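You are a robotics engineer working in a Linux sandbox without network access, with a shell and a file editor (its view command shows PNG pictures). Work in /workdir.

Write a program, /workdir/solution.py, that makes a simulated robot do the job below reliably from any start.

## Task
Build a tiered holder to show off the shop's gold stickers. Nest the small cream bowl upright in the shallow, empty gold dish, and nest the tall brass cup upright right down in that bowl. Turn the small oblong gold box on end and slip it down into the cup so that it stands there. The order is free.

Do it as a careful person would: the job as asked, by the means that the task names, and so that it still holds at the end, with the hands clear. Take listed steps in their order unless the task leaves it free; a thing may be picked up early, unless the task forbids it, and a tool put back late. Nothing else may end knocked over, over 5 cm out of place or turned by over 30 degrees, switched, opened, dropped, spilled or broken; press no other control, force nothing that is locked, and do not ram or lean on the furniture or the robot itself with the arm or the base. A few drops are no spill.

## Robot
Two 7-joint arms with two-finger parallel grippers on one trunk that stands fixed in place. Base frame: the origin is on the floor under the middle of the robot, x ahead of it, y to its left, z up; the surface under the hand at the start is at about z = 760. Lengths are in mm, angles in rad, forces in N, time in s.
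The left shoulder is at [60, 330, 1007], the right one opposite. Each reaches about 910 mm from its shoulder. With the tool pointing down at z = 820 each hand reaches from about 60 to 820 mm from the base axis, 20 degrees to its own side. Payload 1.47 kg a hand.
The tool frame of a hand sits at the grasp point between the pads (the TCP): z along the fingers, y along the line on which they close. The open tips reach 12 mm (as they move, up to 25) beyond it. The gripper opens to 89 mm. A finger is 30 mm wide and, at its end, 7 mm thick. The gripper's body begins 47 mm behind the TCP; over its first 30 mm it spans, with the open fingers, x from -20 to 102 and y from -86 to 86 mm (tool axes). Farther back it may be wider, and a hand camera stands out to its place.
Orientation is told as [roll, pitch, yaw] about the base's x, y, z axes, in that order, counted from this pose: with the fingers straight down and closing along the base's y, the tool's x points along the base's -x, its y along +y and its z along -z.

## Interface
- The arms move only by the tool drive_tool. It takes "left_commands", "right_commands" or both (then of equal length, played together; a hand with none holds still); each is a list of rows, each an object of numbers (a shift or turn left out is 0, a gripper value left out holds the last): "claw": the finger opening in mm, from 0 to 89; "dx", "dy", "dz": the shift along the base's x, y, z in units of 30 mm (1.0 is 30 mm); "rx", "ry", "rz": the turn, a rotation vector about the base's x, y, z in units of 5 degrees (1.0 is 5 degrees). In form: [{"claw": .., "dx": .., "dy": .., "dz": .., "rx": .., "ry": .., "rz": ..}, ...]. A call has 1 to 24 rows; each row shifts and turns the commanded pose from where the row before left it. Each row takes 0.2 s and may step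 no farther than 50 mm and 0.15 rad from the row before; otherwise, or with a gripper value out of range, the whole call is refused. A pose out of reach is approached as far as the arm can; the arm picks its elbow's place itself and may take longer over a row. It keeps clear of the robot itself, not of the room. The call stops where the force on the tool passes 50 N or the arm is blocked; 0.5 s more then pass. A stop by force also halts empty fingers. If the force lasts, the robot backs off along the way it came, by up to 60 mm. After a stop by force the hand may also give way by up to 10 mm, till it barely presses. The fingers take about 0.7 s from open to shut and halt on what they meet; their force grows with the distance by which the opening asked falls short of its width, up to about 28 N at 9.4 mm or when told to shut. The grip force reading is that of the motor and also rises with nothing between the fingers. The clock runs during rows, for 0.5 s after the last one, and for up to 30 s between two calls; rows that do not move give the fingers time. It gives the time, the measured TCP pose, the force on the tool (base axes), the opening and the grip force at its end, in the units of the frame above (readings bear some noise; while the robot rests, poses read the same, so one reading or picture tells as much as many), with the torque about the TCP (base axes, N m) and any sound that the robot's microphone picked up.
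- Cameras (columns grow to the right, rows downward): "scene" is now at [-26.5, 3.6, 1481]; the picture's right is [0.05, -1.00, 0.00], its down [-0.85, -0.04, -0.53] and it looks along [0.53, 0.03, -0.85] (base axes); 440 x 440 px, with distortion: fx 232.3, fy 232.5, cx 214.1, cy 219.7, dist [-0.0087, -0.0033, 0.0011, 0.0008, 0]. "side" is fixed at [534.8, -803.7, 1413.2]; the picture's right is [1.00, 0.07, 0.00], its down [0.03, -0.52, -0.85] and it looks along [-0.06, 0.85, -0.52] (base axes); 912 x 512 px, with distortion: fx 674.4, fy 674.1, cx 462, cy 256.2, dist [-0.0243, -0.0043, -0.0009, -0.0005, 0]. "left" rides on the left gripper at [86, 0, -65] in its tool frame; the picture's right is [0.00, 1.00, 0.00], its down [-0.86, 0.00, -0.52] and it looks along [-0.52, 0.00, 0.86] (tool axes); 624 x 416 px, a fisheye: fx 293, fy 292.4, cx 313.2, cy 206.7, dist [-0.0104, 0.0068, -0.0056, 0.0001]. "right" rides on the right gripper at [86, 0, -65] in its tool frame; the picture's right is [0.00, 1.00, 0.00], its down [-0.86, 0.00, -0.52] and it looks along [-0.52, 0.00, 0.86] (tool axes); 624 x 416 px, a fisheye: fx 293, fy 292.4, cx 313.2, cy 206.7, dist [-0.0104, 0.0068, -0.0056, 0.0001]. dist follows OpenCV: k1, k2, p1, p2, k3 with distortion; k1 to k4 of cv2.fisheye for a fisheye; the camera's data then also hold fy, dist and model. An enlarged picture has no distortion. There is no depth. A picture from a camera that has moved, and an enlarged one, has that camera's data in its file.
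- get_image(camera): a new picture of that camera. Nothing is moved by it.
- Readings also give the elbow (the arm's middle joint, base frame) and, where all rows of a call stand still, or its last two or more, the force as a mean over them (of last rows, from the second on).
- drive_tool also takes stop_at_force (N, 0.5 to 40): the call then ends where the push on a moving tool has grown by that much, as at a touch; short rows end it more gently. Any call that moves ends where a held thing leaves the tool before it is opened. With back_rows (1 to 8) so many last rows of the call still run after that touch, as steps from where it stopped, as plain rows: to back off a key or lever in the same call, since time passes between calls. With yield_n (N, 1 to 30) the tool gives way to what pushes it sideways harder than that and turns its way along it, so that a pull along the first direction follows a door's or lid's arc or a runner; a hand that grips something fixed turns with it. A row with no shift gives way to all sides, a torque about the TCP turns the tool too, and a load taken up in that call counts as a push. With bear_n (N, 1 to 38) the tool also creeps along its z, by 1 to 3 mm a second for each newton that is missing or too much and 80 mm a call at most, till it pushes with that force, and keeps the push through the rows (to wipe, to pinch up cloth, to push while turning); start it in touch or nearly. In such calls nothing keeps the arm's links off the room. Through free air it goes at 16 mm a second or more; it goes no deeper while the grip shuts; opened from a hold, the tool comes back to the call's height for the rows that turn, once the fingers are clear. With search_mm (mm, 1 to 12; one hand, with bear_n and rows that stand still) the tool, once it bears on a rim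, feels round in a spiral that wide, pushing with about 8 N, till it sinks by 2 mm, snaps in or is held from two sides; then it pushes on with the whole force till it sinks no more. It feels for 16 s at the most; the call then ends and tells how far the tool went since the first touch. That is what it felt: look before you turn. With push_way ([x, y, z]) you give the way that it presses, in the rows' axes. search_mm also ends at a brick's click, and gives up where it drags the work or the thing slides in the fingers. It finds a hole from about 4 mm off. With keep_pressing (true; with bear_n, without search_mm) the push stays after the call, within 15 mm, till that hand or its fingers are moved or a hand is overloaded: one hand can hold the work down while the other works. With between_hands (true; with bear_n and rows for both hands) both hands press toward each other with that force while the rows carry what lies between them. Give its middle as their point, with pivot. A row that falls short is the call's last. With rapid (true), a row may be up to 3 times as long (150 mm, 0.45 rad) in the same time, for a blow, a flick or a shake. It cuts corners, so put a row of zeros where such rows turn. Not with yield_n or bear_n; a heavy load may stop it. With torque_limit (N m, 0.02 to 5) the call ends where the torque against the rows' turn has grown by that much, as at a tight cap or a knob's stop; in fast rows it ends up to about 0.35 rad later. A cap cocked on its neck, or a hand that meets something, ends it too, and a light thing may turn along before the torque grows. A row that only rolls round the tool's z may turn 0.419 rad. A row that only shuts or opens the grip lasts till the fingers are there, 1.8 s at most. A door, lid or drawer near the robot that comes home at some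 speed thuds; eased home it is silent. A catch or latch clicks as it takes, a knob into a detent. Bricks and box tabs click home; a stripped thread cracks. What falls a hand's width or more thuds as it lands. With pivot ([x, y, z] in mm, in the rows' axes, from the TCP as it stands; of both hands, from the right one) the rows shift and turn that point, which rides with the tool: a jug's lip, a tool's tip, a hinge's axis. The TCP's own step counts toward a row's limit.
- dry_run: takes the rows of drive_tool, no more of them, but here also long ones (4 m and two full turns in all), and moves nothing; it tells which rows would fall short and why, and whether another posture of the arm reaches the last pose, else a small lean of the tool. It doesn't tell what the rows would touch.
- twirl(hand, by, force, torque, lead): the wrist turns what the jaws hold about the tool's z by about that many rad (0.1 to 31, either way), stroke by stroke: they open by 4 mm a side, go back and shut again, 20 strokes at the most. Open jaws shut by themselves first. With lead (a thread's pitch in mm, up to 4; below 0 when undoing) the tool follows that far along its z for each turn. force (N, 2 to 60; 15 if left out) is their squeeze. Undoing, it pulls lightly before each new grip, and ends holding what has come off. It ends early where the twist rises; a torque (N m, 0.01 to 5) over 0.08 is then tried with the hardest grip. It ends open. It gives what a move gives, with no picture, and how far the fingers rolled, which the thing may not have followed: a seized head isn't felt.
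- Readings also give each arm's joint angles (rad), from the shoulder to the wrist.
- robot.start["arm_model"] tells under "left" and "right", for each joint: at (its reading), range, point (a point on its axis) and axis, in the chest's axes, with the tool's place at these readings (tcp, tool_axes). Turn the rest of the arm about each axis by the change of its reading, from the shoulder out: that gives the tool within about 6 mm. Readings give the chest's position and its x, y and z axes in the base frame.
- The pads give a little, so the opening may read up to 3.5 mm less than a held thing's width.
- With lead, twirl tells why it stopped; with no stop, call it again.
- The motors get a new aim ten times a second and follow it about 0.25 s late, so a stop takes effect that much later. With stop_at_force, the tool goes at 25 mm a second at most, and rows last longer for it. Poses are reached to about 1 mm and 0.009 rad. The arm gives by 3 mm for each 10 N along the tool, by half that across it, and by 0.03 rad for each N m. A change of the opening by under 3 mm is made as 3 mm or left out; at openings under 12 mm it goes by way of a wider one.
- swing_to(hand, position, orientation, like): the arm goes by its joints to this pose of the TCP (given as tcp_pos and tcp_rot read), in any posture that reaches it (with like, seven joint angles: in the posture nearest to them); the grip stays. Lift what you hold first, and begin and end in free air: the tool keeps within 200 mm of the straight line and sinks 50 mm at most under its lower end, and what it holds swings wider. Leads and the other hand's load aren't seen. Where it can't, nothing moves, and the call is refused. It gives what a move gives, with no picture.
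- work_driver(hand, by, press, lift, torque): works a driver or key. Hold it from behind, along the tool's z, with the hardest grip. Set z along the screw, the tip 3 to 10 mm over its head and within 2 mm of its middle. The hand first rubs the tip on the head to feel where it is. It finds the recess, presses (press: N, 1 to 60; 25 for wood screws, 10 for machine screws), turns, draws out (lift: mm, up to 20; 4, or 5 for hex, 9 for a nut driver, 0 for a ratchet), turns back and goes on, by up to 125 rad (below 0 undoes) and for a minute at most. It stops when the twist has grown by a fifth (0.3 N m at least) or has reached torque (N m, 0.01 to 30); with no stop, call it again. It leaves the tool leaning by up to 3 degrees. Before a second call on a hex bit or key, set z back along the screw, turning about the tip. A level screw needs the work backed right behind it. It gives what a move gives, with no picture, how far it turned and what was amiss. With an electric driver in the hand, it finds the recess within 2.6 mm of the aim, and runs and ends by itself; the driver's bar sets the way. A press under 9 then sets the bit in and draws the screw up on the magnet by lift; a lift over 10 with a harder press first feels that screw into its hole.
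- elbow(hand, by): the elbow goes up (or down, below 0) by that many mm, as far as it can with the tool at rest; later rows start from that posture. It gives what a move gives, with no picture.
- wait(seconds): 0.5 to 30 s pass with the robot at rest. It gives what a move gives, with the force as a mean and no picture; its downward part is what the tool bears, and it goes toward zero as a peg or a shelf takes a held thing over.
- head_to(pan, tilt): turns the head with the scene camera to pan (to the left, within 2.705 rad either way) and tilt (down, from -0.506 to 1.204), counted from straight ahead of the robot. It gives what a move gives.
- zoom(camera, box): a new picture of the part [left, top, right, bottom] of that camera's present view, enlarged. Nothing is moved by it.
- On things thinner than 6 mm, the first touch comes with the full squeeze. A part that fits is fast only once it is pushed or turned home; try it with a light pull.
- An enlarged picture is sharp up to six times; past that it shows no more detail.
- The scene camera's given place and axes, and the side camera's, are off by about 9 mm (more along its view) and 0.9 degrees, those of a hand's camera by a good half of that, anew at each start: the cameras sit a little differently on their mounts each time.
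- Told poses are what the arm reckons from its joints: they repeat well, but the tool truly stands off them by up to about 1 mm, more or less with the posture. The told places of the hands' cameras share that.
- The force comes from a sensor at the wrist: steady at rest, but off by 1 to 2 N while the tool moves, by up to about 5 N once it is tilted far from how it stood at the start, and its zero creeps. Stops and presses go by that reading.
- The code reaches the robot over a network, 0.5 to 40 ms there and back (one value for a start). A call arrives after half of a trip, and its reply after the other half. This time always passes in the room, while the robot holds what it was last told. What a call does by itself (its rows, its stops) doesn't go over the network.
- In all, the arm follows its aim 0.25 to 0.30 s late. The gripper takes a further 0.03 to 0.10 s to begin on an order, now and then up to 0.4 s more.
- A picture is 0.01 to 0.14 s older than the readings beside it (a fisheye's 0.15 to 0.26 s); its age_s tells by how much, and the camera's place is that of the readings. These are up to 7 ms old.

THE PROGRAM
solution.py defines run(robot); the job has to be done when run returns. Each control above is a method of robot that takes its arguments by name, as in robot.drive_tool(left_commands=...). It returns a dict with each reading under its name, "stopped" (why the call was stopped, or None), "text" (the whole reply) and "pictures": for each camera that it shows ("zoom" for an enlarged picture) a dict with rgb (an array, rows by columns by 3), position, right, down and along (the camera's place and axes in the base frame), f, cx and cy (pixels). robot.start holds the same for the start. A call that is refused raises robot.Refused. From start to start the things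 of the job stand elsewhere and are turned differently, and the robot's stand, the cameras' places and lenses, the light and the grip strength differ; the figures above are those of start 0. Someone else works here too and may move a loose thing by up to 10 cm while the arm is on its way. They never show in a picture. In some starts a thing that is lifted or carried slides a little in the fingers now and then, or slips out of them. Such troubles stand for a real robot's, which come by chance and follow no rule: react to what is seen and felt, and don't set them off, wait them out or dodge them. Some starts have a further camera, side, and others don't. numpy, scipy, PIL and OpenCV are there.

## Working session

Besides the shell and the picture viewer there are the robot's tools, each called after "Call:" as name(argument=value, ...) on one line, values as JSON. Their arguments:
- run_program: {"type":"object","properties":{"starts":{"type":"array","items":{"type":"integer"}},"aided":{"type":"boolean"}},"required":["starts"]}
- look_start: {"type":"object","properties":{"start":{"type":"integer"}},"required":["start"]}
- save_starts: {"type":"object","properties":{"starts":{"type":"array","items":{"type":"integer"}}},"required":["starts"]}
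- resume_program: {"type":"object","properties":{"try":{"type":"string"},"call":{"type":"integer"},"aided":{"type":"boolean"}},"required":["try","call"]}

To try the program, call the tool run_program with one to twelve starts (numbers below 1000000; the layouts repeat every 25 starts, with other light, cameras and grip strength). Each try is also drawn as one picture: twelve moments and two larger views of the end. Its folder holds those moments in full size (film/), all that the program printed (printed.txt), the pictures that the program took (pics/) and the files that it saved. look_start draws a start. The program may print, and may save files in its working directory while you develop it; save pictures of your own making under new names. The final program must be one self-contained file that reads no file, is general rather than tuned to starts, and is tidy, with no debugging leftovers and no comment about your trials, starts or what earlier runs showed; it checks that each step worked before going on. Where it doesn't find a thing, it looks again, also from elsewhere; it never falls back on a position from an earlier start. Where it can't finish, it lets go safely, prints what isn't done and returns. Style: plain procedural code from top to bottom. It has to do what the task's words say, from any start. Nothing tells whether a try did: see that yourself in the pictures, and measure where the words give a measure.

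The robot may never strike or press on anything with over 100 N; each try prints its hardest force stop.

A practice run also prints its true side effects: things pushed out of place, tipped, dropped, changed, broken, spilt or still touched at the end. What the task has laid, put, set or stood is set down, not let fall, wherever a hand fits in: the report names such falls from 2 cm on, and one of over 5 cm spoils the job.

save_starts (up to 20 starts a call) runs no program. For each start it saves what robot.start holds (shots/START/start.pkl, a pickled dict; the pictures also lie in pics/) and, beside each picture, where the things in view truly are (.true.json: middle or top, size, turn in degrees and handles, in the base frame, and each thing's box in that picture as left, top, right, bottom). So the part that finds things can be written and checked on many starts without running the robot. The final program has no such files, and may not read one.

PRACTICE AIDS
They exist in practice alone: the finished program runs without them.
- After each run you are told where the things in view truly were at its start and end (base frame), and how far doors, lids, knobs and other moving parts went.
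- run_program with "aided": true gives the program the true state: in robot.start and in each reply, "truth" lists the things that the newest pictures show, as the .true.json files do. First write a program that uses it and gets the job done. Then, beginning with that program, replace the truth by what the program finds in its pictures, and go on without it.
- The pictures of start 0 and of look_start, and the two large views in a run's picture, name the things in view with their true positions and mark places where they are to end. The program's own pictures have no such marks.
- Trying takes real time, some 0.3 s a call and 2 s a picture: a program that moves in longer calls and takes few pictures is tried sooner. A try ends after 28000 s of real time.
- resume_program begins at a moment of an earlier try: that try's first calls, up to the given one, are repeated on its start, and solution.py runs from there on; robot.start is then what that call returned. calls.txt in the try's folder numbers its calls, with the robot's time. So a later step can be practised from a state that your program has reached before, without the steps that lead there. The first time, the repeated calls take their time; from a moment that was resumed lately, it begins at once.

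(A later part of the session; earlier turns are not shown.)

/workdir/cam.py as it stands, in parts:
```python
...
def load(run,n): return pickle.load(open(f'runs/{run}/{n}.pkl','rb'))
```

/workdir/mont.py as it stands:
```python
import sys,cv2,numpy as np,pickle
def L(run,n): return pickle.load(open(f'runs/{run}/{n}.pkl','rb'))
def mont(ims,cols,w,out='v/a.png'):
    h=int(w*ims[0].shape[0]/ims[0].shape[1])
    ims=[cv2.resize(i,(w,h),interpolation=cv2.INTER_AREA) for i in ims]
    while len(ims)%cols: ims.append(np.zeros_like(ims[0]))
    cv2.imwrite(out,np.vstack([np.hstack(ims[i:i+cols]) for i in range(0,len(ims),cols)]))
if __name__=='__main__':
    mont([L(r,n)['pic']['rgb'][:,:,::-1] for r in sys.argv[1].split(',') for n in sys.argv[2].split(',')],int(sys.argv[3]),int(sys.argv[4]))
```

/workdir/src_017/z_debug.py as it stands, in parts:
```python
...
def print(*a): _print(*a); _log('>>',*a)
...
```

```bash
cd /workdir && grep -E "picked|let go|examined|held|stop:|recognise" runs/020_start304/log.txt | cut -c1-210 | sed -n 7,22p; echo; grep -E "picked|let go|recognise" runs/020_start309/log.txt | cut -c1-150 | sed -n 5,14p; echo; sed -n 128,216p runs/019_start305/calls.txt | awk '{printf "%s:%s:%s ", $1,$2,substr($4,1,5)}'; echo; for f in runs/019_start305/pics/{1[5-9],2}*_left.json; do python -c "
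import json,sys,numpy as np
d=json.load(open('$f')); print('$f'[-13:], np.round(d['position']), np.round(d['along'],2))"; done
```

```text
 142.0 recognise [25, 26] dish [242.5 108.  777.2] lean 1.3 sup 0.99 shown 1.00 | err [0.4 1.1 0.2] true tilt 0 z [760.0, 778.0] dt 0.44
 142.0 examined dish [] dish [242.5 108.  777.2] s0.40 bowl [ 298.3 -125.7  808.4] s0.64 cup [408.9 212.1 859.4] s0.69 box [816.4  84.1 775.3] s1.00
 152.7 recognise [27, 28] bowl [ 298.4 -125.7  809.5] lean 1.8 sup 1.00 shown 1.00 | err [ 0.2 -1.4  1.8] true tilt 0 z [760.0, 809.0] dt 0.41
 152.7 examined bowl [] dish [242.5 108.  777.2] s0.40 bowl [ 298.4 -125.7  809.5] s0.70 cup [408.9 212.1 859.4] s0.69 box [816.4  84.1 775.3] s1.00
 166.8 picked right [325.8 -78.1 814.8] [150.1   0.1  12.2] w 5.6 q [ 0.7  0.1  0.1  2.4 -0.1  0.9  1.4] bowl [ 298.5 -126.   808. ] lean 0.0 sup 1.00 shown 0.96 | err [ 0.5 -1.   0.3] true tilt 0 z [760.0, 809
 173.3 held 30 bowl [242.1 107.5 844. ] lean 0.2 sup 0.98 shown 0.63 | err [ 0.2 -1.4  0.3] true tilt 1 z [795.0, 845.0]
 175.7   stop: stopped in row 5 (right hand): the force on the tool changed by as much as was asked; the 
 177.2 let go right [270.3 152.7 819.3] [150.2  -0.2  12.1] w 5.6 q [ 1.   0.5  0.2  1.7 -0.1  1.1  1.7] foot [242.6 106.1 764.9] F [-0.3, -0.3, -1.6]
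 188.7 recognise [31, 32] bowl [242.9 106.  813.6] lean 1.4 sup 0.99 shown 0.96 | err [ 0.4 -1.8  1.9] true tilt 0 z [764.0, 813.0] dt 0.41
 188.7 examined bowl ['bowl'] dish [243.  104.5 778.6] s0.65 bowl [242.9 106.  813.6] s0.83 cup [408.9 212.1 859.4] s0.69 box [816.4  84.1 775.3] s1.00
 199.5 recognise [33, 34] cup [408.5 211.9 859.3] lean 1.1 sup 1.00 shown 1.00 | err [-1.   0.2 -0.7] true tilt 0 z [760.0, 860.0] dt 0.52
 199.5 examined cup ['bowl'] dish [243.  104.5 778.6] s0.65 bowl [242.9 106.  813.6] s0.83 cup [408.5 211.9 859.3] s0.91 box [816.4  84.1 775.3] s1.00
 214.9 picked left [401.3 172.  858.2] [169.6  -0.1   0. ] w 6.4 q [ 0.4 -0.1  0.   2.5  0.   0.7  0.2] cup [408.4 212.  860. ] lean 0.0 sup 0.99 shown 0.97 | err [-0.6  1.   0. ] true tilt 0 z [760.0, 860.0] d
 221.6 held 36 cup [241.7 107.2 931.9] lean 0.3 sup 0.95 shown 0.64 | err [-1.6  1.2 -0.1] true tilt 0 z [832.0, 932.0]
 224.7   stop: stopped in row 5 (left hand): the force on the tool changed by as much as was asked; the c
 226.2 let go left [236.9  68.8 881. ] [169.7  -0.2   0. ] w 6.4 q [ 0.6 -0.4  0.3  2.7  0.2  0.9  0.6] foot [241.7 108.4 782.8] F [-0.5, 0.4, -1.4]

  81.1 recognise [15, 16] dish [262.   -6.9 777.4] lean 1.2 sup 0.90 shown 1.00 | err [0.9 1.2 0.4] true tilt 0 z [760.0, 778.0] dt 0.44
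  91.8 recognise [17, 18] bowl [ 299.6 -252.9  809.3] lean 1.6 sup 0.99 shown 1.00 | err [-0.  -0.7  1.6] true tilt 0 z [760.0, 809.0] dt 0.38
 105.4 picked right [ 354.1 -252.2  814.5] [269.7   0.1 -12.1] w 6.5 q [ 0.2 -0.1 -0.   2.6  0.1  0.8 -1.4] bowl [ 299.8 -252.3  808. ] lean 0.0 sup 1
 116.2 let go right [314.2 -25.1 818.5] [249.9   0.1 -12. ] w 6.5 q [ 0.5  0.1  0.3  2.4  0.2  0.8 -0.6] foot [262.8  -7.4 763.9] F [0.2, 0.0, -0.5]
 126.0 recognise [21, 22] bowl [264.6  -6.8 814.1] lean 1.1 sup 1.00 shown 1.00 | err [ 0.2 -0.9  2.4] true tilt 0 z [764.0, 813.0] dt 0.4
 136.9 recognise [23, 24] cup [338.6 200.  859.3] lean 0.3 sup 0.89 shown 1.00 | err [ 0.7  1.2 -0.7] true tilt 0 z [760.0, 860.0] dt 0.6
 154.4 picked left [368.6 175.5 857.5] [50.1  0.   0.2] w 6.5 q [ 0.5 -0.2 -0.   2.6 -0.   0.7 -1.8] cup [338.2 200.4 860. ] lean 0.0 sup 0.87 shown 0
 166.2 let go left [294.2 -32.3 879.5] [50.   0.2 -0.2] w 6.5 q [ 0.7 -0.   0.3  2.3  0.   0.8 -1.3] foot [263.4  -6.1 782.7] F [-0.2, 0.2, -1.8]
 175.5 recognise [27, 28] cup [263.5  -4.2 881.1] lean 0.6 sup 0.96 shown 1.00 | err [0.1 1.6 0.1] true tilt 2 z [780.0, 883.0] dt 0.57
 175.5 recognise [27, 28] None dt 0.81

128:185.3:wait 129:185.3:get_i 130:187.1:drive 131:188.1:wait 132:188.1:get_i 133:196.6:drive 134:197.8:drive 135:199.7:swing 136:201.4:drive 137:202.5:wait 138:202.5:get_i 139:203.7:drive 140:205.9:drive 141:206.8:drive 142:211.2:drive 143:215.8:drive 144:222.4:drive 145:225.2:drive 146:226.2:wait 147:226.3:get_i 148:227.2:drive 149:228.2:wait 150:228.2:get_i 151:229.1:drive 152:230.1:drive 153:231.6:drive 154:232.6:drive 155:233.9:drive 156:235.5:drive 157:237.3:swing 158:238.1:drive 159:239.1:wait 160:239.1:get_i 161:240.9:drive 162:241.9:wait 163:242.0:get_i 164:245.7:drive 165:246.5:drive 166:248.4:swing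 167:250.2:drive 168:251.2:wait 169:251.2:get_i 170:252.3:drive 171:254.5:drive 172:255.7:drive 173:257.2:drive 174:258.5:drive 175:259.5:drive 176:260.6:drive 177:262.0:drive 178:263.0:drive 179:264.2:swing 180:265.1:drive 181:266.2:wait 182:266.2:get_i 183:268.0:drive 184:269.0:wait 185:269.1:get_i 186:285.2:drive 187:286.0:drive 188:290.4:swing 189:291.3:drive 190:292.4:wait 191:292.4:get_i 192:293.4:drive 193:295.6:drive 194:296.7:drive 195:298.4:drive 196:299.2:drive 197:301.7:drive 198:303.7:drive 199:304.7:wait 200:304.8:get_i 201:305.7:drive 202:311.7:drive 203:312.9:drive 204:313.9:drive 205:314.9:drive 206:316.2:drive 207:317.2:drive 208:320.9:swing 209:321.9:drive 210:322.9:wait 211:322.9:get_i 212:324.6:drive 213:325.6:wait 214:325.6:get_i 215:328.3:drive 216:330.7:swing 
152_left.json [ 816.   69. 1036.] [-0.1   0.03 -0.99]
156_left.json [ 871.  233. 1035.] [-0.1   0.04 -0.99]
163_left.json [811.  84. 950.] [ 0.12 -0.   -0.99]
174_left.json [386. 348. 817.] [-0.2  -0.97 -0.12]
177_left.json [385. 356. 817.] [-0.2  -0.97 -0.12]
188_left.json [ 426.  225. 1036.] [-0.34  0.11 -0.93]
191_left.json [ 371.   58. 1035.] [-0.34  0.12 -0.93]
198_left.json [445. 216. 980.] [-0.51  0.1  -0.85]
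212_left.json [ 448.  136. 1035.] [-0.32  0.17 -0.93]
215_left.json [ 364.  -19. 1034.] [-0.32  0.17 -0.93]
222_left.json [301. 170. 981.] [ 0.5  -0.1  -0.86]
232_left.json [ 294.   15. 1092.] [ 0.5  -0.11 -0.86]
244_left.json [ 372.  -17. 1037.] [-0.08  0.08 -0.99]
247_left.json [ 498.  104. 1037.] [-0.08  0.07 -0.99]
```

```bash
cd /workdir && cat > solution.py <<'EOF'
import numpy as np
def run(robot):
    s=robot.start
    print({k:s[k] for k in s if k.startswith('left') or k in('t','stopped','sound')})
    print([t for t in s.get('truth',[]) if t['name'] in ('gold sticker box','brass cup')])
    r=robot.get_image(camera='left')
    print([t for t in r.get('truth',[]) if t['name'] in ('gold sticker box','brass cup')])
EOF
python - <<'EOF'
import cv2
from mont import mont
mont([cv2.imread(f'/workdir/runs/019_start305/pics/{n}_left.png') for n in (174,177,198,212)],2,560)
EOF
grep -E "recognise|>>" runs/020_start304/log.txt | cut -c1-150 | sed -n 1,9p;  grep -E "recognise|>>|picked|let go" runs/020_start309/log.txt | cut -c1-150 | sed -n 15,24p
```

```text
  52.7 recognise [1, 2, 3] dish [242.5 107.  776.9] lean 2.1 sup 0.98 shown 0.94 | err [ 0.2  0.2 -0.1] true tilt 0 z [760.0, 778.0] dt 1.69
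  52.7 recognise [1, 2, 3] bowl [ 298.3 -125.7  808.4] lean 2.1 sup 0.99 shown 1.00 | err [-0.4 -1.2  0.7] true tilt 0 z [760.0, 809.0] dt 1.63
  52.7 recognise [1, 2, 3] cup [408.9 212.1 859.4] lean 2.1 sup 0.98 shown 0.97 | err [-1.9  0.7 -0.6] true tilt 0 z [760.0, 860.0] dt 2.88
  52.7 recognise [1, 2, 3] None dt 84.0
 113.7 recognise [15, 16, 17] box [816.9  83.9 771.9] lean 89.8 sup 1.00 shown 0.79 | err [-0.1  0.9 -3.1] true tilt 0 z [760.0, 791.0] dt 8.68
 129.5 recognise [23, 24] box [816.4  84.1 775.3] lean 89.3 sup 1.00 shown 1.00 | err [-0.6  1.1  0.3] true tilt 0 z [760.0, 791.0] dt 1.75
 142.0 recognise [25, 26] dish [242.5 108.  777.2] lean 1.3 sup 0.99 shown 1.00 | err [0.4 1.1 0.2] true tilt 0 z [760.0, 778.0] dt 0.44
 152.7 recognise [27, 28] bowl [ 298.4 -125.7  809.5] lean 1.8 sup 1.00 shown 1.00 | err [ 0.2 -1.4  1.8] true tilt 0 z [760.0, 809.0] dt 0.41
 188.7 recognise [31, 32] bowl [242.9 106.  813.6] lean 1.4 sup 0.99 shown 0.96 | err [ 0.4 -1.8  1.9] true tilt 0 z [764.0, 813.0] dt 0.41
 184.6 recognise [29, 30] box [817.2 -16.2 777.6] lean 89.8 sup 0.94 shown 1.00 | err [0.2 0.8 2.6] true tilt 0 z [760.0, 791.0] dt 1.94
 202.7 picked left [801.  -16.3 791.2] [177.7  38.   -0.2] w 37.3 q [ 0.5  1.2 -0.1  1.  -0.4  0.4  0.8] box [816.9 -16.3 775.3] lean 90.0 sup 0.95 sh
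 232.7 let go left [350.9 215.5 827.2] [217.  -45.2   0.2] w 37.3 q [ 0.3  0.2 -0.3  2.3  0.5  1.3  0.4] foot [330.3 200.4 760.7] F [-0.9, -0.2, 1.1]
 243.0 recognise [34, 35] box [331.8 201.8 809.9] lean 0.2 sup 0.89 shown 1.00 | err [-0.2  0.8 -0.1] true tilt 90 z [760.0, 860.0] dt 1.99
 255.8 picked left [331.5 201.7 858.5] [126.7   0.1   0.1] w 30.4 q [ 0.4 -0.4  0.   2.8  0.   0.8 -0.5] box [331.7 201.8 810. ] lean 0.0 sup 0.92 sho
 301.4 let go left [264.3  -4.1 892. ] [126.9   2.4   0.8] w 30.4 q [ 0.6 -0.2  0.4  2.5  0.1  0.8 -0. ] foot [264.7  -5.2 789.8] F [-0.5, -0.1, 0.7]
 310.8 recognise [41, 42] box [261.   -3.  836.5] lean 3.0 sup 0.94 shown 1.00 | err [-3.   2.   1.5] true tilt 91 z [785.0, 886.0] dt 1.4
 310.8 recognise [41, 42] None dt 0.89
 317.0 >> The bowl stands in the dish.
 317.0 >> The cup stands in the bowl.
```

View /workdir/v/a.png

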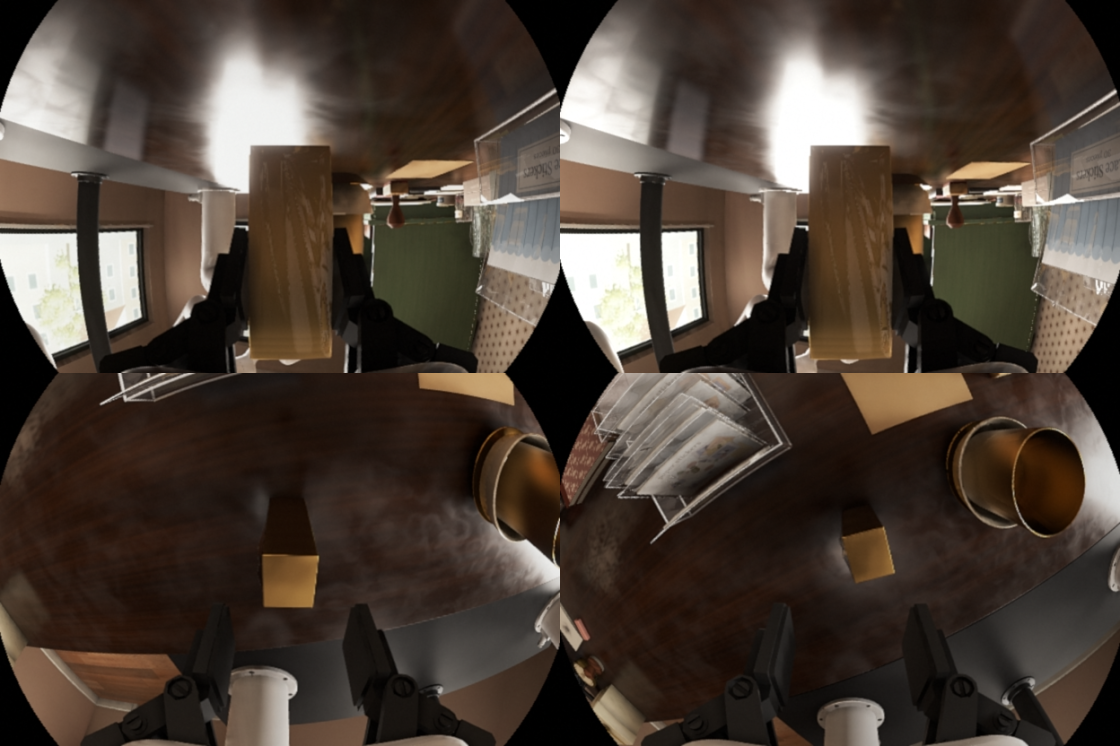

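Call:
resume_program(try="019_start305", call=175, aided=true)

```text
start 305: the program ran to its end; ended at 260 s after 1 calls; force stops 1, the hardest at 50 N; side effects: none; picture: runs/021_start305/film.png
truly, at the start (base frame, mm): small bowl middle [327.0, -181.0, 784.0], turned 76.0 degrees; coin dish top [380.0, -8.0, 762.0], turned -171.0 degrees; brass cup middle [416.0, 275.0, 810.0], turned -17.0 degrees; bead bowl top [327.0, -181.0, 765.0], turned 76.0 degrees; gold sticker box middle [817.0, 83.0, 775.0], turned -92.0 degrees; brass cup top [416.0, 275.0, 764.0], turned -17.0 degrees; wooden rubber stamp middle [490.0, -100.0, 799.0], turned -90.0 degrees; sticker pack middle [496.0, 245.0, 817.0], turned -90.0 degrees; sticker pack middle [524.0, 250.0, 819.0], turned -90.0 degrees; sticker pack middle [538.0, 255.0, 821.0], turned -90.0 degrees; sticker pack middle [552.0, 263.0, 817.0], turned -90.0 degrees; sticker pack middle [582.0, 232.0, 825.0], turned -90.0 degrees; coin dish middle [380.0, -8.0, 769.0], turned -171.0 degrees; sticker pack middle [566.0, 248.0, 817.0], turned -90.0 degrees; ink pad middle [540.0, -230.0, 768.0], turned -90.0 degrees; sticker pack middle [595.0, 245.0, 819.0], turned -90.0 degrees
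truly, at the end (base frame, mm): small bowl middle [379.0, -6.0, 788.0], turned 96.0 degrees; coin dish top [380.0, -8.0, 762.0], turned -171.0 degrees; brass cup middle [379.0, -6.0, 831.0], turned -15.0 degrees; bead bowl top [379.0, -6.0, 769.0], turned 96.0 degrees; gold sticker box middle [385.0, 151.0, 810.0], turned -12.0 degrees; brass cup top [379.0, -7.0, 785.0], turned -15.0 degrees; sticker pack middle [496.0, 245.0, 817.0], turned -90.0 degrees; sticker pack middle [524.0, 250.0, 819.0], turned -90.0 degrees; sticker pack middle [538.0, 255.0, 821.0], turned -90.0 degrees; coin dish middle [380.0, -8.0, 769.0], turned -171.0 degrees; kraft card middle [500.0, 30.0, 760.0], turned -93.0 degrees; sticker pack middle [552.0, 263.0, 817.0], turned -90.0 degrees; sticker pack middle [566.0, 248.0, 817.0], turned -90.0 degrees; clear tray middle [552.0, 248.0, 785.0], turned -90.0 degrees; sticker pack middle [582.0, 232.0, 825.0], turned -90.0 degrees; tape drawer middle [380.0, 190.0, 659.0], slid to 0.0 (shut 0.0, open 300.0)
truly, parts that move: stamp frame slides from 0 (shut) to 14 (open) mm: -0 at the start, -0 to -0 on the way, -0 at the end; wrapping drawer slides from 0 (shut) to 300 (open) mm: 0 at the start, 0 to 0 on the way, 0 at the end; postal scale tare button slides from 0 (shut) to 2 (open) mm: -0 at the start, -0 to -0 on the way, -0 at the end; tape drawer slides from 0 (shut) to 300 (open) mm: 0 at the start, 0 to 0 on the way, 0 at the end
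{'stopped': 'stopped in row 2 (left hand): the force on the tool passed its limit at 50 N (the readings are from after the stop); the commanded pose is now the measured one', 't': 259.5, 'left_tcp_pos': [390.7, 148.9, 885.9], 'left_tcp_rot': [0.002, 0.005, 2.948], 'left_wrist_force': [-0.7, 0.2, 0.0], 'left_moment': [-0.04, -0.09, 0.01], 'left_grip_width': 0.0, 'left_grasp_force': 20.5, 'left_joint angles': [0.365, -0.201, 0.134, 2.505, 0.037, 0.831, 0.279], 'left_elbow': [50.9, 325.8, 1304.0], "left joints allow a turn about the tool's z of": [3.491, -2.793]}
[{'name': 'brass cup', 'centre': [379.0, -6.0, 831.0], 'size': [86.0, 86.0, 100.0], 'yaw': -15.0, 'tilt': 2, 'foot_top_z': [779.0, 883.0]}, {'name': 'gold sticker box', 'centre': [385.0, 151.0, 810.0], 'size': [38.0, 100.0, 31.0], 'yaw': -12.0, 'tilt': 90, 'foot_top_z': [760.0, 860.0]}, {'name': 'brass cup', 'top': [379.0, -7.0, 785.0], 'size': [60.0, 60.0], 'yaw': -15.0}]
[{'name': 'brass cup', 'centre': [379.0, -6.0, 831.0], 'size': [86.0, 86.0, 100.0], 'yaw': -15.0, 'tilt': 2, 'foot_top_z': [779.0, 883.0]}, {'name': 'gold sticker box', 'centre': [385.0, 151.0, 810.0], 'size': [38.0, 100.0, 31.0], 'yaw': -12.0, 'tilt': 90, 'foot_top_z': [760.0, 860.0]}, {'name': 'brass cup', 'top': [379.0, -7.0, 785.0], 'size': [60.0, 60.0], 'yaw': -15.0}]
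```

```bash
cd /workdir && ./build.sh final && cmp solution.py final_019.py && wc -l solution.py src/*.py && cat build.sh && ls runs | tail -30
```

```text
1151 lib.py
  1151 solution.py
   421 src/a_vis.py
   130 src/b_find.py
   241 src/c_arm.py
   359 src/d_job.py
    21 src/y_fault.py
    63 src/z_debug.py
  2386 total
#!/bin/bash
cd /workdir
cat src/a_vis.py src/b_find.py src/c_arm.py src/d_job.py > lib.py
case "$1" in
final) cp lib.py solution.py;;
fault) cat lib.py src/y_fault.py src/z_debug.py > solution.py;;
*) cat lib.py src/z_debug.py > solution.py;;
esac
python -c "import lib" && wc -l lib.py
017_start238
017_start239
017_start240
017_start241
017_start242
017_start243
017_start244
017_start245
018_start246
018_start247
018_start248
018_start249
018_start250
018_start251
019_start300
019_start301
019_start302
019_start303
019_start304
019_start305
019_start306
019_start307
019_start308
019_start309
019_start310
019_start311
020_start304
020_start305
020_start309
021_start305
```

```bash
cd /workdir && cat src/d_job.py
```

```text
# ---------------------------------------------------------------- picking up

def grips(thing):
    """Ways to take the thing: (cost, tool pose, opening, width when shut, the thing with its z as it is to stand).

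    Bowl and cup are pinched by the rim. A standing box is held by its top; a lying one aslant, so that it can be
    stood on end.
    """
    kind, centre, axes = thing["kind"], thing["centre"], thing["axes"]
    found = []

    def add(cost, position, pointing, closing, opening, shut, taken=thing):
        for flip in (1, -1):
            tool_axes = np.column_stack([np.cross(flip * closing, pointing), flip * closing, pointing])
            found.append((cost, (position, tool_axes), opening, shut, taken))

    if kind != "box":
        radius, above, flare = {"bowl": (54.5, 7.0, np.radians(12)), "cup": (39.5, -2.0, 0.0)}[kind]
        for bearing in range(0, 360, 20):
            out, up = axes @ heading(bearing), axes[:, 2]
            add(0.0, centre + radius * out + above * up, -np.cos(flare) * up - np.sin(flare) * out,
                np.cos(flare) * out - np.sin(flare) * up, 30, 6)
    elif lean(thing) < 35:
        for n, cost in ((1, 0.0), (0, 0.6)):
            for slant in np.radians([0, 18, -18]):
                position, pointing = centre + (BOX[2] / 2 - 2.5) * axes[:, 2], turn(slant * axes[:, n]) @ -axes[:, 2]
                add(cost + abs(slant), position, pointing, axes[:, n], BOX[n] + (10 if thing["sunk"] else 24), BOX[n])
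    else:
        n = int(np.argmin(np.abs(axes[2, :2])))
        up = axes[:, 1 - n] * np.sign(axes[2, 1 - n])
        for end in (1, -1):
            taken = dict(thing, axes=axes * [1, end, end])
            top = taken["axes"][:, 2]
            for slant, cost in ((38, 0.0), (25, 0.8)):
                position = centre + 15 * top + (BOX[1 - n] / 2 + 1) * up
                pointing = -np.cos(np.radians(slant)) * up - np.sin(np.radians(slant)) * top
                add(cost, position, pointing, axes[:, n], BOX[n] + 22, BOX[n], taken)
    return found


def placings(job, hand, thing, pose, places, room, opening):
    """Options (cost, hand, poses, place) for standing the thing, held at pose, at one of the places (cost, point)."""
    points, options = hand_points(opening), []
    for spin in range(-180, 180, 20):
        rotation = turn(np.radians(spin) * UP) @ righting(thing)
        for cost, place in places:
            goal = placing(thing, pose, rotation, place)
            twist = abs(angles_of(hand, goal)[0] - angles_of(hand, pose)[0])
            cost += crowding(room, goal[0] + points @ goal[1].T) + twist / 600 + hand_cost(job, hand, place)
            options.append((cost, hand, [goal, backed(goal, 60), raised(goal)], place))
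    return options


def plan_grip(job, kind, places):
    """The hand and the grip that are best both for taking the thing and for standing it at one of the places."""
    room = free_room(heights_with(job, [kind]))
    options = []
    for cost, pose, opening, shut, taken in grips(levelled(job["things"][kind])):
        cost += crowding(room, pose[0] + hand_points(opening) @ pose[1].T)
        poses = [pose, (pose[0] + 70 * UP, pose[1]), raised(pose)]
        options += [(cost + hand_cost(job, hand, pose[0]), hand, poses, opening, shut, taken) for hand in SIDE]
    best, least = None, np.inf
    for _ in range(4):
        option = choose(job, options)
        options = [other for other in options if other is not option]
        cost, hand, poses, opening, shut, taken = option
        try:
            cost += choose(job, placings(job, hand, taken, poses[0], places, room, opening))[0]
        except Trouble:
            continue
        if cost < least:
            best, least = (hand, poses[0], opening, shut, taken), cost
    if best is None:
        raise Trouble(f"no grip on the {kind} serves")
    job["last"] = best[:2]
    return best


def pick_up(job, kind, views, places):
    """Come close, see that the thing is still there, close the fingers on it and feel that they have it."""
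    hand, pose, opening, shut, taken = plan_grip(job, kind, places)
    set_jaws(job, hand, opening)
    go(job, hand, backed(pose, 58))
    view = look(job, hand)
    near = fit(taken, [view], (6, 6, 1, 1, 1, 3))
    if near["support"] < 0.7 or apart(near["centre"], taken["centre"]) > 6:
        job["last"] = None
        raise Trouble(f"the {kind} is no longer where it was")
    near = levelled(fit(taken, views + [view], (4, 4, 3, 3, 3, 3)))
    rotation = near["axes"] @ taken["axes"].T
    pose = near["centre"] + rotation @ (pose[0] - taken["centre"]), rotation @ pose[1]
    move(job, hand, *backed(pose, 40))
    if move(job, hand, pose[0], touch=5) and np.linalg.norm(tool(job, hand)[0] - pose[0]) > 5:
        raise Trouble(f"the hand met something on its way to the {kind}")
    set_jaws(job, hand, 0)
    if abs(width(job, hand) - shut) > 4:
        set_jaws(job, hand, opening)
        raise Trouble(f"the fingers missed the {kind}")
    job["held"] = {"hand": hand, "thing": dict(near, sunk=False), "pose": pose, "opening": opening, "shut": shut}
    job["nested"].discard(kind)


# ---------------------------------------------------------------- carrying and setting down

def holding(job):
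    return job["held"] is not None and width(job, job["held"]["hand"]) > job["held"]["shut"] - 4


def in_hand(job):
    """The held thing as it stands now."""
    held = job["held"]
    if not holding(job):
        raise Trouble(f"the {held['thing']['kind']} has slipped out")
    return carried(held["thing"], held["pose"], tool(job, held["hand"]))


def carry(job, goal):
    """Bring the held thing over the tool pose goal, in the two legs on which it need be lifted least."""
    hand, thing = job["held"]["hand"], in_hand(job)
    start = tool(job, hand)
    points = np.vstack([hand_points(job["held"]["shut"]), (outline(thing) - start[0]) @ start[1]])
    # Clear things show only in parts, so whatever adjoins something tall counts as tall.
    heights = np.maximum(heights_with(job, [thing["kind"]]), ndimage.maximum_filter(job["map"], 23) * (job["map"] > 0))
    # The box can slide far in the fingers and still be held, so it gets a wider berth.
    beside, above = (9, 35) if thing["kind"] == "box" else (5, 5)
    tops = TABLE + 12 + ndimage.maximum_filter(heights + above * (heights > 0), beside)
    first, last = angles_of(hand, start), angles_of(hand, goal)
    steps = np.linspace(0, 1, 16)[:, None]
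    options = []
    for share in (0.0, 0.5):
        middle = first + share * (last - first)
        angles = np.vstack([first + steps * (middle - first), middle + steps * (last - middle)])
        shapes = np.array([points @ attitude(*a).T for a in angles])
        for via in [(start[0] + goal[0]) / 2, *plane((240, 700, -400, 401), 0, 50).reshape(-1, 3)]:
            way = np.vstack([start[0] + steps * (via - start[0]), via + steps * (goal[0] - via)])
            levels = (tops[cells(way[:, None] + shapes, tops.shape)] - shapes[..., 2]).reshape(2, -1).max(1)
            levels = np.maximum(levels, [start[0][2] + 20, goal[0][2]])
            cost = (levels.mean() + 0.15 * (apart(start[0], via) + apart(via, goal[0]))) / 40 - 0.01 * share
            options.append((cost, hand, [(at_height(via, level), attitude(*middle)) for level in levels]))
    end_of_first, start_of_second = choose(job, options, False)[2]
    move(job, hand, at_height(start[0], end_of_first[0][2]), step=15, slack=25)
    move(job, hand, *end_of_first, step=25)
    if abs(start_of_second[0][2] - end_of_first[0][2]) > 3:
        move(job, hand, *start_of_second, step=15, touch=6 if start_of_second[0][2] < end_of_first[0][2] else None)
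    move(job, hand, at_height(goal[0], tool(job, hand)[0][2]), goal[1], step=25)


def see_held(job):
    """A view in which the held thing is measured afresh, as it may have slid or swivelled in the fingers."""
    held = job["held"]
    view = look(job, held["hand"])
    thing, pose = in_hand(job), tool(job, held["hand"])
    play = (3 if thing["kind"] == "box" else 0.8, 0.3, 3, 0.5, 4, 0.2)
    best = fit(thing, [view], play, pose)
    if best["support"] < 0.85:
        for swivel in (0, 10, -10, 20, -20, 32, -32):
            for slide in range(0, 61 if thing["kind"] == "box" else 19, 6):
                slid = carried(thing, pose, (pose[0] - slide * UP, turn(np.radians(swivel) * pose[1][:, 1]) @ pose[1]))
                slid = fit(slid, [view], np.multiply(play, 2), pose, 7)
                best = slid if slid["support"] > best["support"] + 0.04 else best
    if best["support"] > 0.6:
        held["thing"], held["pose"] = best, pose
    return view


def resting_place(job, kind):
    return job["things"][BASE[kind]]["centre"] - SINK[kind] * UP


def follow_base(job, kind, view):
    """Measure what the held thing goes into, in a view past the held thing."""
    base = job["things"][BASE[kind]]
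    view = without(view, outline(in_hand(job)), 4)
    near = fit(base, [view], (6, 6, 0.7, 0.5, 0.5, 0.5))
    if near["support"] < 0.7 or near["shown"] < 0.2:
        near = recognise(base["kind"], [view], around(base["centre"], 190))
    if near is None:
        job["unsure"].add(base["kind"])
        raise Trouble(f"the {base['kind']} is no longer where it was")
    job["things"][base["kind"]] = near


def set_down(job, places, nesting):
    """Stand the held thing at one of the places, or in its base, and let go."""
    hand, thing = job["held"]["hand"], in_hand(job)
    kind, opening = thing["kind"], job["held"]["opening"]
    room = free_room(heights_with(job, [kind]))
    _, _, (goal, *_), place = choose(job, placings(job, hand, thing, tool(job, hand), places, room, opening))
    hover = 14 + (SINK[kind] if nesting else 0)
    carry(job, (goal[0] + hover * UP, goal[1]))
    for attempt in range(6):
        view = see_held(job)
        if nesting:
            follow_base(job, kind, view)
            place = resting_place(job, kind)
        thing, pose = in_hand(job), tool(job, hand)
        rotation = righting(thing) if lean(thing) > (1.5 if nesting else 5) else np.eye(3)
        goal = placing(thing, pose, rotation, place)
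        move(job, hand, at_height(goal[0], max(pose[0][2], goal[0][2] + hover)), goal[1], step=15)
        if attempt < 3 and (apart(foot(thing), place) > 8 or lean(thing) > 6):
            continue
        touched = (move(job, hand, goal[0] + 10 * UP, step=10, touch=4)
                   or move(job, hand, goal[0] - 20 * UP, step=3, touch=2))
        if 3 < tool(job, hand)[0][2] - goal[0][2] < 12:
            touched = move(job, hand, goal[0] - 20 * UP, step=2, touch=2)
        in_hand(job)
        if touched and tool(job, hand)[0][2] < goal[0][2] + 9:
            break
        move(job, hand, at_height(goal[0], max(tool(job, hand)[0][2] + 15, goal[0][2] + hover)), step=15)
    else:
        raise Trouble(f"the {kind} does not come to rest")
    let_go(job, job["held"]["shut"] + 9 if kind == "box" and nesting else opening - 4, nesting)


def let_go(job, opening, sunk=False):
    held = job["held"]
    hand = held["hand"]
    thing = carried(held["thing"], held["pose"], tool(job, hand))
    job["things"][thing["kind"]], job["held"] = dict(thing, sunk=sunk), None
    set_jaws(job, hand, opening)
    move(job, hand, backed(tool(job, hand), 45)[0], step=12, slack=20)


def free_places(job, kind):
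    """Bare spots of the desk within easy reach, as (cost, point), best a little way from where the thing is to go."""
    room = ndimage.distance_transform_edt(heights_with(job, [kind]) == 0, sampling=MAP_STEP)
    spots = plane((240, 460, -400, 401), TABLE, 30).reshape(-1, 3)
    base = job["things"][BASE[kind]]["centre"]
    costs = [max(0.0, 100 - clear) / 40 + abs(apart(spot, base) - 230) / 200
             + max(0.0, 300 - apart(np.abs(spot), SHOULDER)) / 60
             for spot, clear in zip(spots, room[cells(spots, room.shape)])]
    return sorted(zip(costs, spots), key=lambda place: place[0])[:24]


def put_aside(job):
    if holding(job):
        set_down(job, free_places(job, job["held"]["thing"]["kind"]), False)


def lower_to_touch(job):
    if holding(job):
        move(job, job["hand"], at_height(tool(job, job["hand"])[0], TABLE + 30), step=5, touch=3)


def withdraw(job):
    if job["held"]:
        let_go(job, job["held"]["opening"])
    rise(job, job["hand"])


def recover(job):
    """After a trouble: set down what is still held, on a bare spot or else where it is, and draw the hand up."""
    for remedy in (put_aside, put_aside, lower_to_touch, withdraw):
        if job["last"]:
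            job["failed"].append(job["last"])
        job["last"] = None
        try:
            remedy(job)
        except Trouble as trouble:
            print("While making safe:", trouble)


# ---------------------------------------------------------------- the job

def inside(job, kind):
    """Whether the thing, as last seen, is over its base."""
    thing, base = job["things"][kind], job["things"][BASE[kind]]
    return thing is not None and base is not None and apart(thing["centre"], base["centre"]) < RADIUS[base["kind"]]


def nested(job, kind):
    """Whether the thing, as last seen, stands upright right down in its base."""
    thing, off = job["things"][kind], foot(job["things"][kind]) - resting_place(job, kind)
    most_lean, most_off = np.add((14, 24) if kind == "box" else (7, 10), min(job["tries"][kind], 4))
    return lean(thing) < most_lean and np.hypot(*off[:2]) < most_off and abs(off[2]) < 7


def examine(job, kind):
    """Look at the thing and, from the top down, at what it should stand in; note what is nested and give the views."""
    views = past = locate(job, kind)
    while kind in BASE and (kind in job["nested"] or inside(job, kind)):
        thing, base = job["things"][kind], BASE[kind]
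        past = [without(view, outline(thing)) for view in past]
        under = make_thing(base, foot(thing) + SINK[kind] * thing["axes"][:, 2], sunk=base in job["nested"])
        under = fit(under, past, (8, 8, 1.5, 1, 1, 1))
        if under["sharpness"] < 0.11 or under["shown"] < 0.06:
            under = recognise(base, past, around(thing["centre"], 190), job["things"][base])
        job["things"][base] = under or job["things"][base]
        job["nested"].discard(kind)
        if not nested(job, kind):
            break
        job["nested"].add(kind)
        kind = base
    return views


def next_thing(job):
    """The lowest thing that is not nested yet or, before that, the uppermost of those that stand in it."""
    kinds = list(BASE)
    while kinds and kinds[0] in job["nested"]:
        kinds.pop(0)
    while len(kinds) > 1 and inside(job, kinds[1]):
        kinds.pop(0)
    return kinds[0] if kinds else None


def advance(job, kind):
    """Bring the thing one step on: into its base if that is ready and it is on end, or else upright onto the desk."""
    if BASE[kind] in job["unsure"]:
        examine(job, BASE[kind])
        return
    views = examine(job, kind)
    if kind != next_thing(job):
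        return
    lower = list(BASE)[:list(BASE).index(kind)]
    nesting = job["nested"].issuperset(lower) and lean(job["things"][kind]) < 35
    places = [(0.0, resting_place(job, kind))] if nesting else free_places(job, kind)
    pick_up(job, kind, views, places)
    set_down(job, places, nesting)
    job["tries"][kind] += nesting


def run(robot):
    job = {
        "robot": robot,
        "reading": robot.start,
        "hand": "right",                            # the hand at work
        "error": dict.fromkeys(SIDE, np.zeros(6)),  # how each hand camera sits on its mount
        "things": {},                               # each thing as last seen
        "map": None,                                # heights of all else on the desk
        "held": None,                               # what is in the fingers, and how
        "last": None,                               # the hand and pose chosen last
        "failed": [],                               # hands and poses that led to trouble
        "nested": set(),                            # things seen to stand in their base
        "unsure": {"dish"},                         # bases to look at before anything goes into them
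        "tries": dict.fromkeys(BASE, 0),            # how often each thing was set into its base
    }
    survey(job)

    troubles = 0
    for _ in range(30):
        kind = next_thing(job)
        if kind is None or troubles == 10:
            break
        try:
            job["last"] = None
            advance(job, kind)
        except Trouble as trouble:
            print(f"While working on the {kind}:", trouble)
            troubles += 1
            recover(job)

    for hand in SIDE:
        try:
            park(job, hand)
        except Trouble as trouble:
            print(f"The {hand} hand is not parked:", trouble)
    for kind, base in BASE.items():
        print(f"The {kind} {'stands' if kind in job['nested'] else 'does NOT stand'} in the {base}.")
```

```bash
cd /workdir && cat src/c_arm.py
```

```text
# ---------------------------------------------------------------- the arms

def attitude(yaw, pitch=0.0, roll=0.0):
    return Rotation.from_euler("ZYX", [yaw, pitch, roll], degrees=True).as_matrix() @ DOWN


def outward(hand, position):
    """The direction from the hand's shoulder to a place."""
    return float(np.degrees(np.arctan2(position[1] - SHOULDER[1] * SIDE[hand], position[0] - SHOULDER[0])))


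def angles_of(hand, pose):
    """Yaw, pitch and roll, with the yaw counted within the range of the last joint."""
    yaw, pitch, roll = Rotation.from_matrix(pose[1] @ DOWN).as_euler("ZYX", degrees=True)
    start = outward(hand, pose[0])
    return np.array([start + (yaw - start) % 360, pitch, roll])


def posture(job, hand, pose):
    """Joint angles near the plain elbow-up posture that reach the pose, and how strained they are."""
    start = job["robot"].start
    model = {key: np.array(value) for key, value in start["arm_model"][hand].items() if key != "slides"}
    bearing = outward(hand, pose[0])
    twist = angles_of(hand, pose)[0] - bearing - 180
    plain = np.radians([-SIDE[hand] * bearing, 0, 0, 115, 0, 70, SIDE[hand] * twist])
    target, joints = pose[0] - start["chest position"], plain
    for step in range(30):
        rotation, shift, points, axes = np.eye(3), np.zeros(3), [], []
        changes = turn((joints - model["at"])[:, None] * model["axis"])
        for point, axis, change in zip(model["point"], model["axis"], changes):
            points.append(rotation @ point + shift)
            axes.append(rotation @ axis)
            shift, rotation = shift + rotation @ (point - change @ point), rotation @ change
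        tip = rotation @ model["tcp"] + shift
        miss = np.r_[target - tip, 200 * Rotation.from_matrix(pose[1] @ model["tool_axes"] @ rotation.T).as_rotvec()]
        slopes = np.vstack([np.cross(axes, tip - np.array(points)).T, 200 * np.array(axes).T])
        inverse = slopes.T @ np.linalg.inv(slopes @ slopes.T + 100 * np.eye(6))
        homing = 0.3 * (plain - joints) * [0.3, 0, 1, 0, 0.3, 0, 0] * (step < 20)
        joints = np.clip(joints + np.clip(inverse @ (miss - slopes @ homing) + homing, -0.3, 0.3), *model["range"].T)
    spare = np.minimum(joints - model["range"][:, 0], model["range"][:, 1] - joints)
    if np.linalg.norm(miss) > 3 or spare.min() < 0.08:
        return joints, np.inf
    return joints, float(3 * np.sum(np.maximum(0.55 - spare, 0) ** 2) + 0.03 * np.sum((joints - plain) ** 2))


def alike(pose, other):
    return np.linalg.norm(pose[0] - other[0]) < 60 and np.trace(pose[1].T @ other[1]) > 2.4


def choose(job, options, noted=True):
    """The best of the options (cost, hand, poses, ...) that the arm reaches; if noted, it is shunned once it fails."""
    best, least = None, np.inf
    for option in sorted(options, key=lambda option: option[0]):
        cost, hand, poses = option[:3]
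        if cost >= least:
            break
        cost += max(posture(job, hand, pose)[1] for pose in poses)
        cost += sum(hand == used and alike(poses[0], pose) for used, pose in job["failed"])
        if cost < least:
            best, least = option, cost
    if best is None:
        raise Trouble("it is out of reach")
    if noted:
        job["last"] = best[1], best[2][0]
    return best


def tool(job, hand):
    position, orientation = job["reading"][hand + "_tcp_pos"], job["reading"][hand + "_tcp_rot"]
    return np.array(position), Rotation.from_euler("xyz", orientation).as_matrix() @ DOWN


def width(job, hand):
    return job["reading"][hand + "_grip_width"]


def drive(job, hand, rows, **options):
    try:
        job["reading"] = job["robot"].drive_tool(**{hand + "_commands": rows}, **options)
    except job["robot"].Refused as refusal:
        raise Trouble(str(refusal)) from None
    return job["reading"]["stopped"]


def move(job, hand, position, axes=None, step=35.0, touch=None, slack=6.0):
    """Go in a straight line. With touch (N), stop at that push and tell whether it came."""
    start = tool(job, hand)
    first, last = angles_of(hand, start), angles_of(hand, (position, start[1] if axes is None else axes))
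    shift = position - start[0]
    count = int(max(1, np.ceil(np.linalg.norm(shift) / step), np.ceil(np.linalg.norm(last - first) / 6)))
    turns = Rotation.from_euler("ZYX", np.linspace(first, last, count + 1), degrees=True)
    rows = [dict(zip(("dx", "dy", "dz", "rx", "ry", "rz"), np.r_[shift / count / 30, vector / 5].tolist()))
            for vector in np.degrees((turns[1:] * turns[:-1].inv()).as_rotvec())]
    for n in range(0, count, 24):
        stopped = drive(job, hand, rows[n:n + 24], **({"stop_at_force": touch} if touch else {}))
        if stopped and touch and "as was asked" in stopped:
            return True
        if stopped:
            raise Trouble(stopped)
    if np.linalg.norm(tool(job, hand)[0] - position) > slack:
        raise Trouble("the arm fell short")
    return False


def set_jaws(job, hand, opening):
    drive(job, hand, [{"claw": float(opening)}])


def backed(pose, distance):
    """The pose drawn back along the way by which the hand comes to it."""
    return pose[0] + distance * unit(UP - pose[1][:, 2]), pose[1]


def raised(pose):
    """The pose from which the hand comes down to this one."""
    return backed(pose, max(0.0, HIGH - pose[0][2]) / unit(UP - pose[1][:, 2])[2])


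def rise(job, hand):
    """Bring the hand up clear of everything on the desk, drawing it back a little if it is tilted."""
    pose = tool(job, hand)
    if pose[0][2] < HIGH - 8:
        move(job, hand, raised(pose)[0], slack=np.inf)
    pose = tool(job, hand)
    if pose[0][2] < HIGH - 30:
        move(job, hand, at_height(pose[0], HIGH), attitude(angles_of(hand, pose)[0]), slack=50)


def swing(job, hand, pose):
    """Go to a pose high over the desk, in a fresh posture."""
    rise(job, hand)
    orientation = Rotation.from_matrix(pose[1] @ DOWN).as_euler("xyz").tolist()
    try:
        job["reading"] = job["robot"].swing_to(hand=hand, position=pose[0].tolist(), orientation=orientation,
                                               like=posture(job, hand, pose)[0].tolist())
    except job["robot"].Refused:
        move(job, hand, *pose)
    if job["reading"]["stopped"]:
        raise Trouble(job["reading"]["stopped"])


def park(job, hand):
    position = np.array([280.0, 540.0 * SIDE[hand], 1060.0])
    if np.linalg.norm(tool(job, hand)[0] - position) > 20:
        swing(job, hand, (position, attitude(180)))


def go(job, hand, pose):
    """Take the empty hand to a pose from above, with the other one out of the way."""
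    park(job, "left" if hand == "right" else "right")
    job["hand"] = hand
    swing(job, hand, raised(pose))
    if pose[0][2] < HIGH - 1:
        move(job, hand, *pose)


def hand_cost(job, hand, position):
    """A liking for the hand on that side, and a slight one for the hand already at work."""
    return (max(0.0, -SIDE[hand] * position[1]) / 200) ** 2 + 0.05 * (hand != job["hand"])


# ---------------------------------------------------------------- looking

def look(job, hand):
    job["reading"] = job["robot"].wait(seconds=0.5)
    picture = job["robot"].get_image(camera=hand)["pictures"][hand]
    return hand_view(picture, job["error"][hand], tool(job, hand), width(job, hand))


def tour(job, hand, stops):
    """Views from stops (x, y on the hand's side, z, yaw, pitch) high over the desk."""
    views = []
    for x, y, z, yaw, pitch in stops:
        try:
            go(job, hand, (np.array([x, SIDE[hand] * y, z], float), attitude(SIDE[hand] * yaw, pitch)))
            views.append(look(job, hand))
        except Trouble as trouble:
            print("A view is left out:", trouble)
    return views


def survey(job):
    """Look over the whole desk, learn how the hand cameras sit, find the things and map all else."""
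    stops = [(520, 150, 1000, 20, 0), (560, 120, 1000, 100, 0), (560, 220, 1000, 250, 0), (670, 60, 985, 180, 40),
             (520, 100, 1020, 180, 30), (310, 80, 1050, 180, 20), (330, 290, 1050, 180, 20)]
    views = []
    for hand in ("right", "left"):
        seen = tour(job, hand, stops)
        job["error"][hand] = calibrate(seen)
        views += [dict(view, **make_view(view["picture"], job["error"][hand])) for view in seen]
    for kind in HEIGHT:
        job["things"][kind] = recognise(kind, views, DESK)
        if job["things"][kind] is None:
            try:
                locate(job, kind)
            except Trouble as trouble:
                print("While looking over the desk:", trouble)
    for thing in filter(None, job["things"].values()):
        views = [without(view, outline(thing), 9) for view in views]
    job["map"] = map_desk(views)


def look_over(job, place, spin=0):
    """Two views of a place: one from above and one aslant."""
    options = []
    for hand in SIDE:
        for pitch, cost in ((25, 0.0), (10, 0.1), (45, 0.2)):
            for swerve in (0, 40, -40, 80, -80, 120, -120):
                axes = attitude(outward(hand, place) + 180 + swerve, pitch)
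                ray = axes @ [-0.44, 0, 0.9]
                position = place + ray * max(195, 1035 - place[2]) / ray[2] - axes @ CAMERA
                for side in (1, -1):
                    poses = [(position + side * shift * axes[:, 1], axes) for shift in (-15, 160)]
                    options.append((cost + abs(swerve - spin) / 300 + hand_cost(job, hand, poses[1][0])
                                    + hand_cost(job, hand, place), hand, poses))
    _, hand, poses = choose(job, options)
    go(job, hand, poses[0])
    views = [look(job, hand)]
    move(job, hand, *poses[1])
    return views + [look(job, hand)]


def locate(job, kind):
    """Look at the thing from close by; if it is not where it was, seek it round about, then all over the desk."""
    guess = job["things"][kind]
    for attempt in range(5):
        if guess is None:
            stops = [(300 + 30 * attempt, 70, 1040, 180, 25), (320, 300, 1040, 180, 25),
                     (480, 60 + 40 * attempt, 1020, 180, 30), (660, 110, 990, 180, 40)]
            guess = recognise(kind, tour(job, "right", stops) + tour(job, "left", stops), DESK)
            continue
        views = look_over(job, guess["centre"], 60 * (attempt % 2))
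        thing = recognise(kind, views, around(guess["centre"], 190), guess)
        if thing and apart(thing["centre"], guess["centre"]) < 50:
            job["things"][kind] = thing
            job["unsure"].discard(kind)
            return views
        guess = thing or (guess if attempt == 0 else None)
    raise Trouble(f"the {kind} is not to be seen")
```

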